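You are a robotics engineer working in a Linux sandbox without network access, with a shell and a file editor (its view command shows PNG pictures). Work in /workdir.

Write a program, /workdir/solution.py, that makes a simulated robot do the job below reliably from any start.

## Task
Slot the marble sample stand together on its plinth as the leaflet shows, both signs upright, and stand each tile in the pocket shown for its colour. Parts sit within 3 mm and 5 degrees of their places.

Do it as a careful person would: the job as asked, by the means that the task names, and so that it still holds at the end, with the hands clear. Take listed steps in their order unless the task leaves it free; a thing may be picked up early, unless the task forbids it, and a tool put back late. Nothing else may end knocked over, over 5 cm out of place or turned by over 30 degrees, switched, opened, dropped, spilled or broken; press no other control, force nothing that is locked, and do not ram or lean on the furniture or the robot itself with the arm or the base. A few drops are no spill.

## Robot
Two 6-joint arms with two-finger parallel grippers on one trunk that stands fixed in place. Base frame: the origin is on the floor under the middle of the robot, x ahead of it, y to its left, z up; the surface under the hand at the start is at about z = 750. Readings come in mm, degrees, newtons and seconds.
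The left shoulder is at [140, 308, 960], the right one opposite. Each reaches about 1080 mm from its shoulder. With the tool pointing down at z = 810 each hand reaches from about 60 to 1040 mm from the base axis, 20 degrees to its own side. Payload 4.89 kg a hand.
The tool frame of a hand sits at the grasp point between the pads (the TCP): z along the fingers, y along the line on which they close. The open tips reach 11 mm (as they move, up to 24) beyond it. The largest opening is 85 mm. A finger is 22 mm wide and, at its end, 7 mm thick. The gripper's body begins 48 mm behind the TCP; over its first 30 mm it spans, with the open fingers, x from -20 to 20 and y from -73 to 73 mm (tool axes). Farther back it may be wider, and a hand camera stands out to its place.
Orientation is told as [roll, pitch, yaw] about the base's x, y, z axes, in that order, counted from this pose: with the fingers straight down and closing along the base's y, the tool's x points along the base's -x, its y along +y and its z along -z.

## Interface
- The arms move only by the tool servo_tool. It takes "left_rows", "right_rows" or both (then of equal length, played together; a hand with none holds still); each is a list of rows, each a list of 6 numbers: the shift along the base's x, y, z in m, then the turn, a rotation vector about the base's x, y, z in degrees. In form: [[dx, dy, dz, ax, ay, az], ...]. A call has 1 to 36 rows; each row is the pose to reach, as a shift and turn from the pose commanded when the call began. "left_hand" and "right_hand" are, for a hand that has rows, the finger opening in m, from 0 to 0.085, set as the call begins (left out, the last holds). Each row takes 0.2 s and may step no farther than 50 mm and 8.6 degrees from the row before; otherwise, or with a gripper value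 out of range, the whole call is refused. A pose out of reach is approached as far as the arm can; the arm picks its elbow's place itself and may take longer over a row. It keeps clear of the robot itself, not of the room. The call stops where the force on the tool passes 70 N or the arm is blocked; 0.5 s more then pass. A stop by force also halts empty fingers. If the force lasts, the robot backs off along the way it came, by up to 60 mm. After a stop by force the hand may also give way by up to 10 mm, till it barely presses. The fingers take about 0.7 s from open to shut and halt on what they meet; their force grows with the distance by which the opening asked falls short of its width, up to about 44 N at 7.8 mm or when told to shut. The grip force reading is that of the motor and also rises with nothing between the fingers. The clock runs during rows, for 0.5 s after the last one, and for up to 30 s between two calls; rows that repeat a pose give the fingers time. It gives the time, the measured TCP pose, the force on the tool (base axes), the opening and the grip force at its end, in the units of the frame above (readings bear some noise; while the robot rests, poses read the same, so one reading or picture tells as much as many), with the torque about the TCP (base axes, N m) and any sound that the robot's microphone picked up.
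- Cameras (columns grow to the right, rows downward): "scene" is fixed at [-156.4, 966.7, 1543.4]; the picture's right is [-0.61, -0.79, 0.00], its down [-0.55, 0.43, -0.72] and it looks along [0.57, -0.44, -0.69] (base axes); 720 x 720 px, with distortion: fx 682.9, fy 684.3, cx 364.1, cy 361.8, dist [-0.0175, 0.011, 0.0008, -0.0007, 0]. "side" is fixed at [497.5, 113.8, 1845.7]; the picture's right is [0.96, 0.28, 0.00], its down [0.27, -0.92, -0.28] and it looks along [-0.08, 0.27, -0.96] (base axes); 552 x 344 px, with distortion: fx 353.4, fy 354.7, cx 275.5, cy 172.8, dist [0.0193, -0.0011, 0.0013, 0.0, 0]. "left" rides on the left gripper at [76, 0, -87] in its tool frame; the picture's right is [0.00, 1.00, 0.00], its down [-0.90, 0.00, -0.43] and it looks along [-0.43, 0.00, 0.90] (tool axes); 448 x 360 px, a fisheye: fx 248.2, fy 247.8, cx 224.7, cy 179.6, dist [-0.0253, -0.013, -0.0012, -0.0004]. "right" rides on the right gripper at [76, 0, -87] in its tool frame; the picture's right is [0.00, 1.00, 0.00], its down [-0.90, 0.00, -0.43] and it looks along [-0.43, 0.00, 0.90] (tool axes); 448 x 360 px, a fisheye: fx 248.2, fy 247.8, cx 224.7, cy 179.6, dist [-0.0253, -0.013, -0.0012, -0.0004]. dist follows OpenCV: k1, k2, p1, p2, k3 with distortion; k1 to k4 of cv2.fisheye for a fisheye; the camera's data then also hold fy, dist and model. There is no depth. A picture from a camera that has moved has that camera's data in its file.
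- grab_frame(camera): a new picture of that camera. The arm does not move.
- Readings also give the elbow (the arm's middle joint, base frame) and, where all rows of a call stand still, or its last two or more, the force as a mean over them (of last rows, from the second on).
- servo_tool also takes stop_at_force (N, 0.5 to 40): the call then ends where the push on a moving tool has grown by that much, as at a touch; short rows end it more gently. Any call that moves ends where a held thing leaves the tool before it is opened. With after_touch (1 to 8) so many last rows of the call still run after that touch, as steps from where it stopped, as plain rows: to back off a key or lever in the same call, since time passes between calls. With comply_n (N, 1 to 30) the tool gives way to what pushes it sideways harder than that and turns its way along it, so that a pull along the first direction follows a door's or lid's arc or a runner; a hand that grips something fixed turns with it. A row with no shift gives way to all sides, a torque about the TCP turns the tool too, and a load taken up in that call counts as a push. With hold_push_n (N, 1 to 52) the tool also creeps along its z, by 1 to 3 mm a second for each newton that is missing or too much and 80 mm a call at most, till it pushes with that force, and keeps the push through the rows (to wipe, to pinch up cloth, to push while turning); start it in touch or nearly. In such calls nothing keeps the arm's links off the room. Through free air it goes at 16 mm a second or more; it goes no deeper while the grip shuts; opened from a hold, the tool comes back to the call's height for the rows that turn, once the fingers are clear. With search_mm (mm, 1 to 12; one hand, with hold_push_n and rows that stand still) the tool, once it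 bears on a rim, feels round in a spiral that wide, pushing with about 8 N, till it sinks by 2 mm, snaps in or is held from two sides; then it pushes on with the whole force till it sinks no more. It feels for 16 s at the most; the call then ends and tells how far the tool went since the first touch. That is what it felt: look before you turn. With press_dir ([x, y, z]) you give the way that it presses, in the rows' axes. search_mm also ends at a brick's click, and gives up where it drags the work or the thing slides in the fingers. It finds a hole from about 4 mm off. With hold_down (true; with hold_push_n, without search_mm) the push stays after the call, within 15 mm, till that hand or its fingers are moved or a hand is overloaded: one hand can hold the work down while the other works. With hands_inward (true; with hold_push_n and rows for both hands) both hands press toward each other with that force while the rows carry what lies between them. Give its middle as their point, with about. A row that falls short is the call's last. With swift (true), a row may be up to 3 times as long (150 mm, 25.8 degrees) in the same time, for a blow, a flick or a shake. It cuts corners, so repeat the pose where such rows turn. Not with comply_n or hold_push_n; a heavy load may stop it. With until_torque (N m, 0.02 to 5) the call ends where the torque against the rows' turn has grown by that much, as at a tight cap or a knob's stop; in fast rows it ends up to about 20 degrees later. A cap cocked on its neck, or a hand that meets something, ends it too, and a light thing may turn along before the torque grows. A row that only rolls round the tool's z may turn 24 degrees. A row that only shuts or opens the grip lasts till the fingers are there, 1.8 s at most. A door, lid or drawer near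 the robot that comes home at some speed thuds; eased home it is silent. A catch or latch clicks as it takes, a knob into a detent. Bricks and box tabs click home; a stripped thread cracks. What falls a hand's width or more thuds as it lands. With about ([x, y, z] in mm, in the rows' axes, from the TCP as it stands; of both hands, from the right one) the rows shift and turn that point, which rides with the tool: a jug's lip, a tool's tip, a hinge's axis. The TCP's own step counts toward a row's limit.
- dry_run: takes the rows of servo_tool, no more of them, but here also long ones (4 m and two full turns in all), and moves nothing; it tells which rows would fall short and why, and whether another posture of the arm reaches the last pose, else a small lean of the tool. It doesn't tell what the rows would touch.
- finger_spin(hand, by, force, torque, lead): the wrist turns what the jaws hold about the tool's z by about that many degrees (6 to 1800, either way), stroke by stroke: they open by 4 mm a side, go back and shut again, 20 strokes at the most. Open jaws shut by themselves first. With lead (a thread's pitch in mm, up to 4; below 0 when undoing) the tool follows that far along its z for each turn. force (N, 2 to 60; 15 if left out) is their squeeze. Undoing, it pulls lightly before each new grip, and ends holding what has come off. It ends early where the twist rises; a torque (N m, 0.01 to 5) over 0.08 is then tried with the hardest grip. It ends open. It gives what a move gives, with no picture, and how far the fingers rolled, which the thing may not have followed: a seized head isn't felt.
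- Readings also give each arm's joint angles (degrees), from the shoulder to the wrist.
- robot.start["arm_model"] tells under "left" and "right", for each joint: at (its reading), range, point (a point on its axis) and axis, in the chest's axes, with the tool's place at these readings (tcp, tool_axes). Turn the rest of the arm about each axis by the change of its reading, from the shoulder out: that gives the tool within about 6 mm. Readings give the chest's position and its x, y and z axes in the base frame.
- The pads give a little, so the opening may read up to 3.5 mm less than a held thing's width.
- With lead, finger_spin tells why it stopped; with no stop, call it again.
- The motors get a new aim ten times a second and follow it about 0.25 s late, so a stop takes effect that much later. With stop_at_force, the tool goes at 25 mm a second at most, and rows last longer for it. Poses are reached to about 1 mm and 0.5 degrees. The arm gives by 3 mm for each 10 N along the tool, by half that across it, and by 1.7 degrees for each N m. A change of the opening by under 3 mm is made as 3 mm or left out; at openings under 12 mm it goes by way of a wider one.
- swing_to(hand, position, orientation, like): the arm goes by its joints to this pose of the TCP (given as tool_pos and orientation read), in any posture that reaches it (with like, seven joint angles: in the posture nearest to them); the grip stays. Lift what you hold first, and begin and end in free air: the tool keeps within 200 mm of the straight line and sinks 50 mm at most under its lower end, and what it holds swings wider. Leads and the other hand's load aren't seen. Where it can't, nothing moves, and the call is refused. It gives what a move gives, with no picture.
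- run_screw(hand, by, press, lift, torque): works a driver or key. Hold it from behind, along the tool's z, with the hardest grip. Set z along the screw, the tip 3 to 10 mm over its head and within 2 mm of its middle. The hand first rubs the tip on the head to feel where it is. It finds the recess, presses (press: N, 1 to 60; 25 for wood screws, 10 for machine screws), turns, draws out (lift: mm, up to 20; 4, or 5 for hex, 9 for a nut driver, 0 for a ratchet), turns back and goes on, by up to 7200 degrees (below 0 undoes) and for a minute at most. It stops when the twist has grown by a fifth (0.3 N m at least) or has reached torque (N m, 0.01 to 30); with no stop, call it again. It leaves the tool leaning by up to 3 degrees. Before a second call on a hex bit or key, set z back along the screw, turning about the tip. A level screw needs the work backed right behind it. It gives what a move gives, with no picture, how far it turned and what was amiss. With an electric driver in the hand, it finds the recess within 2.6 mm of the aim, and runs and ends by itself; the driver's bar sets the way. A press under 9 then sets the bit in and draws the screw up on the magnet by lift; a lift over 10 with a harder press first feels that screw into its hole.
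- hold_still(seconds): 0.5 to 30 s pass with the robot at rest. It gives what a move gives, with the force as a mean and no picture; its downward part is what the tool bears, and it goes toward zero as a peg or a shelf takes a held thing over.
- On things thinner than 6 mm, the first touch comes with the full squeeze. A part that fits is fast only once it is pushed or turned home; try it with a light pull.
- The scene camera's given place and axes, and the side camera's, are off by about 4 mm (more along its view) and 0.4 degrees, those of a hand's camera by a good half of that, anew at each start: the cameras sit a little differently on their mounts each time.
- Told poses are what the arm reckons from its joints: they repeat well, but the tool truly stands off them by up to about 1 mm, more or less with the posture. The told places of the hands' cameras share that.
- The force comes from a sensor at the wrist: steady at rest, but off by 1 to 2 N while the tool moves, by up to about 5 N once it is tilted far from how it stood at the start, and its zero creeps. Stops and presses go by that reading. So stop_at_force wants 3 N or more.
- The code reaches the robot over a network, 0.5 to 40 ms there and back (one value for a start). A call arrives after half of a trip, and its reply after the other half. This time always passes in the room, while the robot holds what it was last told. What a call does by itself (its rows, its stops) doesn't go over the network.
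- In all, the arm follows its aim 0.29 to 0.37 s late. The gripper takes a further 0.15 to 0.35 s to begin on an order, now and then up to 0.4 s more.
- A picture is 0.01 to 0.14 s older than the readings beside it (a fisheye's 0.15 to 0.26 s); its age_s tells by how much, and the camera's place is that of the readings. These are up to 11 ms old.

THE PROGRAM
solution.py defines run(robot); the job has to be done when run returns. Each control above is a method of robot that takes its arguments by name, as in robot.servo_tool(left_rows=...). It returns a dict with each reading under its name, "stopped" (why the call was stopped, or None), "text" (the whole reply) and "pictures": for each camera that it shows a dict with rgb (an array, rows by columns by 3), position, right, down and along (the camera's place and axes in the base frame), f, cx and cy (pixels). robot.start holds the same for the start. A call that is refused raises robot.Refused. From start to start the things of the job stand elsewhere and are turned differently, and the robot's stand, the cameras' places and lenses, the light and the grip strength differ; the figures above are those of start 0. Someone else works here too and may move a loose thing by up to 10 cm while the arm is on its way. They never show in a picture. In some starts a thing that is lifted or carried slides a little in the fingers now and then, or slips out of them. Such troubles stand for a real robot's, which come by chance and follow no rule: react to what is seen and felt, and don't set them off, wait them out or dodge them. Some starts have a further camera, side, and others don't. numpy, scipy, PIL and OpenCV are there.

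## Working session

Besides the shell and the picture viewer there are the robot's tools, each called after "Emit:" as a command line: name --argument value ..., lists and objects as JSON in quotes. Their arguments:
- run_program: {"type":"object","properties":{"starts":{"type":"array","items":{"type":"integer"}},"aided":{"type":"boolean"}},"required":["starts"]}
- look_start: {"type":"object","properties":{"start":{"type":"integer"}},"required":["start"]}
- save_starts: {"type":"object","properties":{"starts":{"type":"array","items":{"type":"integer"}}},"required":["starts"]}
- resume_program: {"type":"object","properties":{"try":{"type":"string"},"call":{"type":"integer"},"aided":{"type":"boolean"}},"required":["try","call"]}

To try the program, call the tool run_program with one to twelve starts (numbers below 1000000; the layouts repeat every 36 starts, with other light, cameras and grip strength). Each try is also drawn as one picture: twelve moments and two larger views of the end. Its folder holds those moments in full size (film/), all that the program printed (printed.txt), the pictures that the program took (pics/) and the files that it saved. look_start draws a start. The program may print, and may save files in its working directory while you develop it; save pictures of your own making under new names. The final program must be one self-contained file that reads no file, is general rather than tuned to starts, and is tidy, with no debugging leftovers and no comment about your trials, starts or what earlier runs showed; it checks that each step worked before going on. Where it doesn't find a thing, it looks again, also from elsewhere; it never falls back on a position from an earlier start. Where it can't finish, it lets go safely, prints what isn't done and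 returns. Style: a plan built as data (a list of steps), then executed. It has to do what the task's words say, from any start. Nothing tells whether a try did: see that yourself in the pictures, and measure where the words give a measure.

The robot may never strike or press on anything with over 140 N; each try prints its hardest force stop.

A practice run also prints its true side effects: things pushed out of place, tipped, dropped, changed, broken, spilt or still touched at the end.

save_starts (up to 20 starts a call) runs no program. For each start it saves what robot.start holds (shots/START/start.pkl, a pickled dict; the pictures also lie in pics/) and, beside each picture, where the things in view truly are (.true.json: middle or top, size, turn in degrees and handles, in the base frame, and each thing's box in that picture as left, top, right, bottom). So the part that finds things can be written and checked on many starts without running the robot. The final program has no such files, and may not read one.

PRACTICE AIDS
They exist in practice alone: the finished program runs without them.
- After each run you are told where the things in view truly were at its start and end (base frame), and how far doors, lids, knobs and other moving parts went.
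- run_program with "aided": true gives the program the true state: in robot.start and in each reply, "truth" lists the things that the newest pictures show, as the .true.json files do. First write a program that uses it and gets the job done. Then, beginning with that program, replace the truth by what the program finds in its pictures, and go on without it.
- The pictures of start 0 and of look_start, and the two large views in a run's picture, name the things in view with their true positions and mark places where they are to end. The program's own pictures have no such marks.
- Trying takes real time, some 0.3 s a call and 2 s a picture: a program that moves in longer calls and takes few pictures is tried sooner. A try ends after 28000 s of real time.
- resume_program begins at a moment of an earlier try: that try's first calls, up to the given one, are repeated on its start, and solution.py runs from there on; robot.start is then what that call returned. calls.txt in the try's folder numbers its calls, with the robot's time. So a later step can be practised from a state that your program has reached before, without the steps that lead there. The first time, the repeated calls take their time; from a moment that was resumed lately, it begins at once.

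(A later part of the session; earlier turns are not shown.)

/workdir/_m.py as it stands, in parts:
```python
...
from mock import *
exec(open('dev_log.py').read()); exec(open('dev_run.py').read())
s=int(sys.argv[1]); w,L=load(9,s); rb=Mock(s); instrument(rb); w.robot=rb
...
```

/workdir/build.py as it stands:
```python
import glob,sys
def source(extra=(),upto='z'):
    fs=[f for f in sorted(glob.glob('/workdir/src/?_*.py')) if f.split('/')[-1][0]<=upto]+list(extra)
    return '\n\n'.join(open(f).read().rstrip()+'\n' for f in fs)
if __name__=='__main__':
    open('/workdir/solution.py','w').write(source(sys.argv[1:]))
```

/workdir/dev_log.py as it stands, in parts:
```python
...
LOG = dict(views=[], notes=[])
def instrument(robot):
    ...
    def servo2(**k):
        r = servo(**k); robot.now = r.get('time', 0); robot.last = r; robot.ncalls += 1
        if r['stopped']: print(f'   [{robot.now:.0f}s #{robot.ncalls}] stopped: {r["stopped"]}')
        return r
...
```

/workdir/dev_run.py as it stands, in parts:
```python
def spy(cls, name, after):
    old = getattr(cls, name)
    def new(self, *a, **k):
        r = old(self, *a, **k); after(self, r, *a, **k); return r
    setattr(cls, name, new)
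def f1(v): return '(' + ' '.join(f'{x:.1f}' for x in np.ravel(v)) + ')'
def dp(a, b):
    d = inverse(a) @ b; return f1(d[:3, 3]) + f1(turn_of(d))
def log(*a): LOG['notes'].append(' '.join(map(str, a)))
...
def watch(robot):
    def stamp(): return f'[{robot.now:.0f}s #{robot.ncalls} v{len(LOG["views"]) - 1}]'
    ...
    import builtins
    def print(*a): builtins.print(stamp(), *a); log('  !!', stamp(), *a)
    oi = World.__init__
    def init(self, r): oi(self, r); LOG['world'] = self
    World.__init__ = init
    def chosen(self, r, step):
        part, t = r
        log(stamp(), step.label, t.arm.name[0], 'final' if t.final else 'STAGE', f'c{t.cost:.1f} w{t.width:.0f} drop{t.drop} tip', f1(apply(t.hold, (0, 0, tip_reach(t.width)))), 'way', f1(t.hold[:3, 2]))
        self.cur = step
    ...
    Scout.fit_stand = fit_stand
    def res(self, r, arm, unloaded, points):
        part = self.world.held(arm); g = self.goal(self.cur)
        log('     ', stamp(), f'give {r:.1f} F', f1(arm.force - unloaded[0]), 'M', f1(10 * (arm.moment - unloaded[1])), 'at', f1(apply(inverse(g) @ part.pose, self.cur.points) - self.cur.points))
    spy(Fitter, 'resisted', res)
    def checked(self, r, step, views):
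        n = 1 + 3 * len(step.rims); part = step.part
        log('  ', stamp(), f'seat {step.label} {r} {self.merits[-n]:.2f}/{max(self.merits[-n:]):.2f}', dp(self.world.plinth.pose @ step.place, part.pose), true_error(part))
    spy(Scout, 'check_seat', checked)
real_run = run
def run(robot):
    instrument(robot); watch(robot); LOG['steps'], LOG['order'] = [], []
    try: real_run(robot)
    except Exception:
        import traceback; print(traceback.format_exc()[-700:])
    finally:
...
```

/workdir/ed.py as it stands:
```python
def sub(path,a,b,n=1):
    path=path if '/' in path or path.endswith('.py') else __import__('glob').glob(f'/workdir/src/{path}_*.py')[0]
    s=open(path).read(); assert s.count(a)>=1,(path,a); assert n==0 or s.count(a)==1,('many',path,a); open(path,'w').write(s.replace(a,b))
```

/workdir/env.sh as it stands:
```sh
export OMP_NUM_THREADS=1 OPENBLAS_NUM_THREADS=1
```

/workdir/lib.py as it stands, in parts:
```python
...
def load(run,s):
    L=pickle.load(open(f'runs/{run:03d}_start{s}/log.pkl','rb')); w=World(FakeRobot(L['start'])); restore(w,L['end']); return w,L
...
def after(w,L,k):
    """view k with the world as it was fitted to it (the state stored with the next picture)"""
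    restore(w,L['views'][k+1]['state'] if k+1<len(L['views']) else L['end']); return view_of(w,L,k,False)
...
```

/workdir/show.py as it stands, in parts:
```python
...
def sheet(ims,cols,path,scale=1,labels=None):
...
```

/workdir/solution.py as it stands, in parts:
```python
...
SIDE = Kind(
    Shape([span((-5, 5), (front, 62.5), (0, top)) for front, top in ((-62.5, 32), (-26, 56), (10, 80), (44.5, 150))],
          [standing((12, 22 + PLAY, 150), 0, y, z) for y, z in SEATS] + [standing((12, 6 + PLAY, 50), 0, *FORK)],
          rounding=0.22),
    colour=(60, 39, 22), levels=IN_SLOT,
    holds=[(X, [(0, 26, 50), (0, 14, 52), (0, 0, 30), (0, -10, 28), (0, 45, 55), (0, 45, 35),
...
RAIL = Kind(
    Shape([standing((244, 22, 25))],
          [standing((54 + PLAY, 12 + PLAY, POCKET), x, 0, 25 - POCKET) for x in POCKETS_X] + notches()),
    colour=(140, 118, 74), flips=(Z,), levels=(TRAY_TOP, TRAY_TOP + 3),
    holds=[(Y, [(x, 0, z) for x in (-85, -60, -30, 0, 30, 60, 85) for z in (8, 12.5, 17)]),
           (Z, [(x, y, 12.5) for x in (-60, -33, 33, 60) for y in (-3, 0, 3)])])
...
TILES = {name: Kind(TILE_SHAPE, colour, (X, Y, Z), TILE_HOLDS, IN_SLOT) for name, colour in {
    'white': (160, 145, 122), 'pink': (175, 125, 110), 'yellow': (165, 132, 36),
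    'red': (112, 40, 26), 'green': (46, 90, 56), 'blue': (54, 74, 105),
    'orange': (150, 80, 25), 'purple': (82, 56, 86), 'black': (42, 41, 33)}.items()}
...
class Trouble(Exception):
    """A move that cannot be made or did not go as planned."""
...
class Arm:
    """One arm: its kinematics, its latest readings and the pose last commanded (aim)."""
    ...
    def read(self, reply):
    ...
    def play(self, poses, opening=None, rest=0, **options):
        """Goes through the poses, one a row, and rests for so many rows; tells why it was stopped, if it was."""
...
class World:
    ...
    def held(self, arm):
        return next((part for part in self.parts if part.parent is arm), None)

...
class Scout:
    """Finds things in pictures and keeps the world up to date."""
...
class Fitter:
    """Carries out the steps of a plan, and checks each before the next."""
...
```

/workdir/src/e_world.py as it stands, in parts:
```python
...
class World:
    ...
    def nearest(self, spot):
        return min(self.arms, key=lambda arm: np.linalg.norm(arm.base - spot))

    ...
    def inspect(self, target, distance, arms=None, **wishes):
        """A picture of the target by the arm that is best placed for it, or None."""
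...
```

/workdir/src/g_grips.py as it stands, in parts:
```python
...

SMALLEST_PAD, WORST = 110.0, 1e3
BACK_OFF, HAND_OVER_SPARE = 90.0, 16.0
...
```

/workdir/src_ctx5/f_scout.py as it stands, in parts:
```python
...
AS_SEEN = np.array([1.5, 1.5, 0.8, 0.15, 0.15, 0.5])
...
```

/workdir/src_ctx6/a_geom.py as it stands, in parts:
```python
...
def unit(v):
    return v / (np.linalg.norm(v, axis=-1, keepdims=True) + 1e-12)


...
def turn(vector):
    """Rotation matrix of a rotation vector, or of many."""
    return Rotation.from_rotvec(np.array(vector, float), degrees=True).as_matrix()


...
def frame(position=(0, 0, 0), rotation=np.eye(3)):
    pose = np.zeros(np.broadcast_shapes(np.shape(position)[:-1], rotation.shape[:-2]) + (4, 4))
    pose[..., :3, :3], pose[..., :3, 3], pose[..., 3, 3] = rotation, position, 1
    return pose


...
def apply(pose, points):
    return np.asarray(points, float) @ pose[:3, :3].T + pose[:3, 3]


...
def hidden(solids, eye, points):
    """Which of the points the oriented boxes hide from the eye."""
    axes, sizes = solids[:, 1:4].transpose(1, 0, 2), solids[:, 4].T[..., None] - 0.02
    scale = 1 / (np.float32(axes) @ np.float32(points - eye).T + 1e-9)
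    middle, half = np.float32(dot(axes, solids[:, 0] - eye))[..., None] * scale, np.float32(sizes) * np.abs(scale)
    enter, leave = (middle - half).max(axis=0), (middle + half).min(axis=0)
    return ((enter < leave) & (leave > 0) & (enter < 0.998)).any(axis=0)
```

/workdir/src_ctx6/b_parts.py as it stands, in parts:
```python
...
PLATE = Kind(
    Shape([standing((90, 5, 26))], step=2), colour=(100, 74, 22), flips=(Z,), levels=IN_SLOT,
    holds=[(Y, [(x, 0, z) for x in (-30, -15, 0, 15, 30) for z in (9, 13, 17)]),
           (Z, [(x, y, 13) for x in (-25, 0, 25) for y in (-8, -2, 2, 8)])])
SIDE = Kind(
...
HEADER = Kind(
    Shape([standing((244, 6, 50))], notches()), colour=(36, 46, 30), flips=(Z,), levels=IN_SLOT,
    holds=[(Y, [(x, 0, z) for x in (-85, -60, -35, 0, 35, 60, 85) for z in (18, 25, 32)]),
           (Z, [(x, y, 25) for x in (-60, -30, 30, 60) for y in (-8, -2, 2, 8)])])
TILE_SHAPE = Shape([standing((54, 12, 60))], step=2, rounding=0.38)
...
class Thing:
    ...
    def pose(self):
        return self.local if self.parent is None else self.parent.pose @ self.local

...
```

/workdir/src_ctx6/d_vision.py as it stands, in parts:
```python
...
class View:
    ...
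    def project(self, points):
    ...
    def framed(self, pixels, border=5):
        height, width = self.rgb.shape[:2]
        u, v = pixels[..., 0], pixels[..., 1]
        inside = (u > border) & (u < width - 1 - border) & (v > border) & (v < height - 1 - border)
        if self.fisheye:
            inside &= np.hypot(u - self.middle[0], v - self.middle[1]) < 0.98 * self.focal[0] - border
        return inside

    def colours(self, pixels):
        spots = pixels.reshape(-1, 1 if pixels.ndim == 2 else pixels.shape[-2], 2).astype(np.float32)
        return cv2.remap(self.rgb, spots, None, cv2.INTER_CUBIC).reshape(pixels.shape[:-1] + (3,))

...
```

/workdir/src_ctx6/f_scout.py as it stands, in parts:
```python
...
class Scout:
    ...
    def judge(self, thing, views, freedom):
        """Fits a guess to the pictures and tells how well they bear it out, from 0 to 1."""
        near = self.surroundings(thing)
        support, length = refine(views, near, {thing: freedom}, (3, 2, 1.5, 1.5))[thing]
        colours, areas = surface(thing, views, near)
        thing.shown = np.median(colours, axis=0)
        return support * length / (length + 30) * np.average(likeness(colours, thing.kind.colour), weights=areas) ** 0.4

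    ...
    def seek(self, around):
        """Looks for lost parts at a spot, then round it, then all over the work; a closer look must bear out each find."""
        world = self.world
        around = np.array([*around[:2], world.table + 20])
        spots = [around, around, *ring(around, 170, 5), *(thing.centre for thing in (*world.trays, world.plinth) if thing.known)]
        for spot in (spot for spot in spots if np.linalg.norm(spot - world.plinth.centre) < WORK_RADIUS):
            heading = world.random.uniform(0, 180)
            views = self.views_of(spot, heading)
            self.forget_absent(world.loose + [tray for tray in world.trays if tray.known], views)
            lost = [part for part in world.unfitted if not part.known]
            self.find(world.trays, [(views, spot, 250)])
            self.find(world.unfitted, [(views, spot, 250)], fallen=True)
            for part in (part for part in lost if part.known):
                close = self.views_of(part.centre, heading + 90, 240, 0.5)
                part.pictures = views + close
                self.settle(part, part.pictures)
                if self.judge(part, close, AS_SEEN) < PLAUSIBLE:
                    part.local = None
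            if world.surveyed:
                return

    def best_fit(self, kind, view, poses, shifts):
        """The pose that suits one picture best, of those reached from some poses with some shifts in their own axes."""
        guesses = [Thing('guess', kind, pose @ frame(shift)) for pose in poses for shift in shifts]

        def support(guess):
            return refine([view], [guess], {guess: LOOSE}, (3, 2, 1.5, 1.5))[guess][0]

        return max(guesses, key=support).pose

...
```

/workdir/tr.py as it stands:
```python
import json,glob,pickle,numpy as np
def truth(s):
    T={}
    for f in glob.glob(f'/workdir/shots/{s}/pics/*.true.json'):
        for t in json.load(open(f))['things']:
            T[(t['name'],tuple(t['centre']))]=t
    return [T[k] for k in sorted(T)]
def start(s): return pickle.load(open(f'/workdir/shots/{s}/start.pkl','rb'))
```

```bash
cd /workdir && cat > _c.py <<'EOF'
from lib import *
ims=[]
for s in (0,1,2,3,5,7,9,11,14,19,26,30):
    w,L=load(14,s); row=[]
    for idx,half,h in ((0,45,26),(1,122,50)):
        best=[]
        for k in range(len(L['views'])):
            v=after(w,L,k); p=w.parts[idx]
            if not p.known or (idx==0 and p.parent is not w.plinth and k>30): continue
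            for sign in (-1,1):
                n=sign*p.pose[:3,1]; d=v.eye-p.centre; f=n@unit(d)
                P=apply(p.pose,[(x,sign*3.2,z) for x in (-half*.8,0,half*.8) for z in (h*.6,h*.9)])
                if f>0.1 and v.framed(v.project(P)).all() and not hidden(np.vstack([v.fingers]+[t.solids for t in w.things]),v.eye,P).any(): best.append((f/np.linalg.norm(d)**2,k,sign))
        _,k,sign=max(best); v=after(w,L,k); p=w.parts[idx]
        res=.3 if idx==0 else .6
        x=-sign*np.arange(-half,half,res); z=np.arange(h,0,-res)
        P=apply(p.pose,np.stack(np.broadcast_arrays(x[None],sign*2.5,z[:,None]),-1))
        im=np.clip(v.colours(v.project(P))*1.5,0,255).astype(np.uint8); row.append(cv2.resize(im,(im.shape[1],86)))
    ims.append(np.hstack(row))
sheet(ims,2,'v/a.png')
EOF
python _c.py
```

```text
(no output)
```

View /workdir/v/a.png

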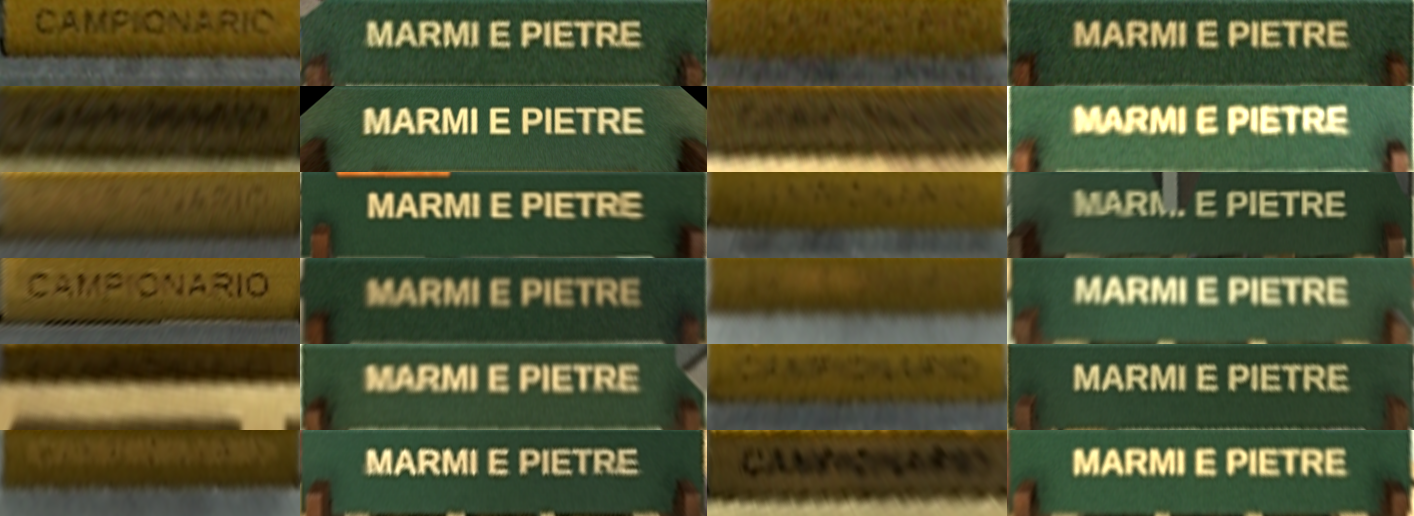

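```bash
cd /workdir && for d in runs/01[2-4]_*; do grep -h -E "left the|leaves|slid|slip" $d/printed.txt | grep -v "^   \[" | sed "s|^|${d#runs/} |" | cut -c1-170; done | head -40
```

```text
012_start1 the right side: the right side has slid in the fingers
012_start1 the right side: the right side has slid in the fingers
012_start1 the right side: the right side has slid in the fingers
012_start1 the right side: the right side has slid in the fingers
012_start17 the brass plate: the brass plate has slid in the fingers
014_start1 [414s #240 v68]    [414s #240] stopped: stopped in row 4 (right hand): the held thing left the tool; the commanded pose is now the measured one
014_start1 [414s #240 v68] the purple tile: the right arm was stopped: stopped in row 4 (right hand): the held thing left the tool; the commanded pose is now the measured
014_start1 [601s #361 v106]    [601s #361] stopped: stopped in row 5 (left hand): the held thing left the tool; the commanded pose is now the measured one
014_start1 [601s #361 v106] the blue tile: the left arm was stopped: stopped in row 5 (left hand): the held thing left the tool; the commanded pose is now the measured on
014_start1 [669s #403 v118]    [669s #403] stopped: stopped in row 4 (right hand): the held thing left the tool; the commanded pose is now the measured one
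014_start1 [669s #403 v118] the green tile: the right arm was stopped: stopped in row 4 (right hand): the held thing left the tool; the commanded pose is now the measured
014_start1 [692s #417 v122]    [692s #417] stopped: stopped in row 4 (right hand): the held thing left the tool; the commanded pose is now the measured one
014_start1 [692s #417 v122] the green tile: the right arm was stopped: stopped in row 4 (right hand): the held thing left the tool; the commanded pose is now the measured
014_start11 [413s #232 v65] the orange tile: the orange tile has slid, or its place has moved
014_start11 [416s #235 v66] the orange tile: the orange tile has slid, or its place has moved
014_start11 [419s #238 v67] the orange tile: the orange tile has slid, or its place has moved
014_start11 [422s #241 v68] the orange tile: the orange tile has slid, or its place has moved
014_start2 [124s #57 v18] the left side: the side has slid, or its place has moved
014_start2 [344s #190 v54]    [344s #190] stopped: stopped in row 4 (left hand): the held thing left the tool; the commanded pose is now the measured one
014_start2 [344s #190 v54] the back rail: the left arm was stopped: stopped in row 4 (left hand): the held thing left the tool; the commanded pose is now the measured one
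014_start2 [621s #352 v100] the black tile: the black tile has slid, or its place has moved
014_start2 [653s #374 v107] the purple tile: the purple tile has slid, or its place has moved
014_start2 [888s #514 v149] the pink tile: the pink tile has slid, or its place has moved
014_start26 [447s #254 v71] the red tile: the red tile has slid, or its place has moved
014_start26 [581s #337 v96] the yellow tile: the yellow tile has slid, or its place has moved
014_start30 [525s #286 v80] the red tile: the red tile has slid, or its place has moved
014_start30 [530s #291 v82] the red tile: the red tile has slid, or its place has moved
014_start30 [630s #333 v89] the red tile: the red tile has slid, or its place has moved
014_start30 [634s #335 v89]    [634s #335] stopped: stopped in row 10 (left hand): the held thing left the tool; the commanded pose is now the measured one
014_start30 [634s #335 v89] the red tile: the left arm was stopped: stopped in row 10 (left hand): the held thing left the tool; the commanded pose is now the measured on
014_start30 [722s #385 v104] the blue tile: the blue tile has slid, or its place has moved
014_start30 [910s #496 v137] the pink tile: the pink tile has slid, or its place has moved
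014_start7 [146s #71 v23] the right side: the side has slid, or its place has moved
014_start7 [182s #93 v29]    [182s #93] stopped: stopped in row 4 (left hand): the held thing left the tool; the commanded pose is now the measured one
014_start7 [182s #93 v29] the front rail: the left arm was stopped: stopped in row 4 (left hand): the held thing left the tool; the commanded pose is now the measured one
014_start7 [324s #181 v52] the header sign: the header sign has slid, or its place has moved
014_start7 [415s #231 v62] the orange tile: the orange tile has slid, or its place has moved
014_start7 [471s #269 v74]    [471s #269] stopped: stopped in row 10 (left hand): the held thing left the tool; the commanded pose is now the measured one
014_start7 [471s #269 v74] the purple tile: the left arm was stopped: stopped in row 10 (left hand): the held thing left the tool; the commanded pose is now the measured 
014_start7 [552s #316 v88]    [552s #316] stopped: stopped in row 13 (left hand): the held thing left the tool; the commanded pose is now the measured one
```

```bash
cd /workdir && python - <<'EOF'
from ed import sub
sub('b','''(Z, [(x, y, 13) for x in (-25, 0, 25) for y in (-8, -2, 2, 8)])])''','''(Z, [(x, y, 13) for x in (-35, -20, 0, 20, 35) for y in (-8, -1.2, 1.2, 8)])])''')
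sub('b','''(Z, [(x, y, 25) for x in (-60, -30, 30, 60) for y in (-8, -2, 2, 8)])])''','''(Z, [(x, y, 25) for x in (-60, -30, 30, 60) for y in (-8, -1.6, 1.6, 8)])])''')
sub('g','SMALLEST_PAD, WORST = 110.0, 1e3','SMALLEST_PAD, WORST = 85.0, 1e3')
sub('f','''                if self.judge(part, close, AS_SEEN) < PLAUSIBLE:
                    part.local = None
''','''                if self.judge(part, close, AS_SEEN) < PLAUSIBLE:
                    part.local = None
                elif part.kind in (PLATE, HEADER):
                    self.read_sign(part)
''')
sub('f','''    def best_fit(self, kind''','''    def read_sign(self, sign):
        """Settles which edge of a sign is its top: the outline hardly tells, but the lettering is in the upper half."""
        world, (length, thickness, height) = self.world, sign.kind.shape.size
        side = np.sign(sign.pose[:3, 1] @ (world.nearest(sign.centre).base + 1000 * Z - sign.centre))
        view = world.inspect(sign.centre, 190, sight=unit(-side * sign.pose[:3, 1] - 0.7 * Z)) or sign.pictures[-1]
        self.judge(sign, [view], AS_SEEN)
        rows = height * np.array([0.25, 0.3, 0.35, 0.65, 0.7, 0.75])[:, None]
        spots = np.stack(np.broadcast_arrays(length * np.linspace(-0.35, 0.35, 50), side * thickness / 2, rows), axis=-1)
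        lower, upper = np.abs(np.diff(view.colours(view.project(apply(sign.pose, spots))).mean(axis=2))).reshape(2, -1).mean(axis=1)
        if lower > upper * (1 + 0.3 * sign.pose[2, 2]):
            sign.local = sign.local @ frame(height * Z, turn(180 * Y))

    def best_fit(self, kind''')
EOF
. ./env.sh; timeout 500 python _p.py 14 plate 6 19 0 11| cut -c1-150
```

```text
the brass plate: the right arm finds no free way
19 the brass plate (52.0 -77.0 23.0) lH14 rS2 rS4 lF1 ok
19 the brass plate (22.0 -126.0 3.0) lH16 rS3 lF1 ok
19 the brass plate (48.0 -162.0 3.0) NOWAY FAIL
19 the brass plate (23.0 -73.0 23.0) lH14 rS2 lF1 ok
19 the brass plate (5.0 -85.0 23.0) lH16 rS3 lF1 ok
19 the brass plate (18.0 -144.0 3.0) lH16 rS3 lF1 ok
0 the brass plate (32.0 -47.0 22.0) lH15 rS2 lF1 ok
0 the brass plate (-18.0 35.0 22.0) lH15 rS2 lF1 ok
0 the brass plate (-18.0 34.0 22.0) lH15 rS2 lF1 ok
0 the brass plate (66.0 56.0 22.0) lH15 rS2 lF1 ok
0 the brass plate (22.0 6.0 22.0) lH15 rS2 lF1 ok
0 the brass plate (136.0 70.0 22.0) lH14 rS2 lF1 ok
11 the brass plate (-34.0 -3.0 23.0) lH15 rS2 rF1 ok
11 the brass plate (-7.0 -26.0 23.0) lH15 rS2 rF1 ok
11 the brass plate (-24.0 97.0 3.0) NOWAY FAIL
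11 the brass plate (-15.0 133.0 3.0) lH15 rS2 rF1 ok
11 the brass plate (-58.0 123.0 3.0) lH15 rS2 rF1 ok
11 the brass plate (23.0 -36.0 23.0) lH15 rS2 rF1 ok
```

```bash
cd /workdir && python - <<'EOF'
from ed import sub
sub('dev_log.py','''print(f'   [{robot.now:.0f}s #{robot.ncalls}] stopped: {r["stopped"]}')''','''LOG['notes'].append(f'   [{robot.now:.0f}s #{robot.ncalls}] stopped: {r["stopped"]}')''')
sub('dev_run.py',"""'final' if t.final else 'STAGE'""","""'final' if t.final else 'HAND' if t.onward else 'STAGE'""")
sub('dev_run.py',"""    def print(*a): builtins.print(stamp(), *a); log('  !!', stamp(), *a)""","""    def print(*a):
        log('  !!', stamp(), *a)
        if 'complete' in str(a) or 'Not done' in str(a) or 'Traceback' in str(a): builtins.print(stamp(), *a)""")
sub('dev_run.py',"""    spy(Scout, 'check_seat', checked)""","""    spy(Scout, 'check_seat', checked)
    spy(Fitter, 'hand_over', lambda self, r, part, t: log('  ', stamp(), f'handed w{t.onward.arm.opening:.1f} F', f1(t.onward.arm.force)))
    ors = Scout.read_sign
    def read_sign(self, sign):
        a = sign.pose; ors(self, sign); log('  ', stamp(), 'read_sign', dp(a, sign.pose))
    Scout.read_sign = read_sign
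    if 'sabotage' in globals(): sabotage(robot)""")
EOF
cat > dev_drop.py <<'EOF'
def sabotage(robot):
    """dev only: lets some parts fall in transit"""
    rng = np.random.default_rng(int(abs(robot.start['left_tool_pos'][0] * 1000 + robot.start['right_tool_pos'][1] * 77)))
    todo = {'brass plate': 1, 'header sign': 1, 'side': 1, 'rail': 1} | {f'{c} tile': 1 for c in rng.choice(list(TILES), 3, replace=False)}
    skip = {'side': rng.integers(2), 'rail': rng.integers(3)}
    og, ob, state = Arm.go, Fitter.bring, {}
    def bring(self, part, *a, **k):
        if skip.get(part.name, 0): skip[part.name] -= 1
        elif todo.get(part.name): todo[part.name] -= 1; state['part'] = part
        return ob(self, part, *a, **k)
    def go(self, poses, *a, **k):
        part = state.get('part')
        if part is None or part.parent is not self: return og(self, poses, *a, **k)
        state.clear(); poses = list(poses); n = int(rng.integers(min(3, len(poses) - 1), len(poses)))
        self.play(poses[:n]); at = part.centre; self.play([], self.holding + 14, rest=2); self.play([], 0)
        raise Trouble(f'DEV DROP at {f1(at)}')
    Arm.go, Fitter.bring = go, bring
    of = Fitter.fit
    def fit(self, step):
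        try: of(self, step)
        except Trouble as e:
            print('GAVE UP', e)
            if step.kind in (SIDE, RAIL) or any(self.world.held(a) for a in self.world.arms): raise
            LOG['order'].append(self.world.parts[0])
    Fitter.fit = fit
EOF
cat > tb.sh <<'EOF'
#!/bin/bash
# tb.sh RUN [N]: troubles of a run
for d in $(ls -d runs/$1_start* | sort -t t -k3 -n); do echo "== ${d#runs/}"; grep -E '!!| seek |HAND|STAGE|read_sign' $d/notes.txt | sed -E 's/  */ /g; s/ !! //; s/: the (left|right) arm was stopped: stopped in/:/; s/; the commanded.*//; s/the //g; s/ tip \(.*//; s/ #[0-9]+//' | cut -c1-110 | head -${2:-40}; done
EOF
chmod +x tb.sh; python build.py dev_log.py dev_run.py; python -c "
import ast;ast.parse(open('solution.py').read())"
```

```text
(no output)
```

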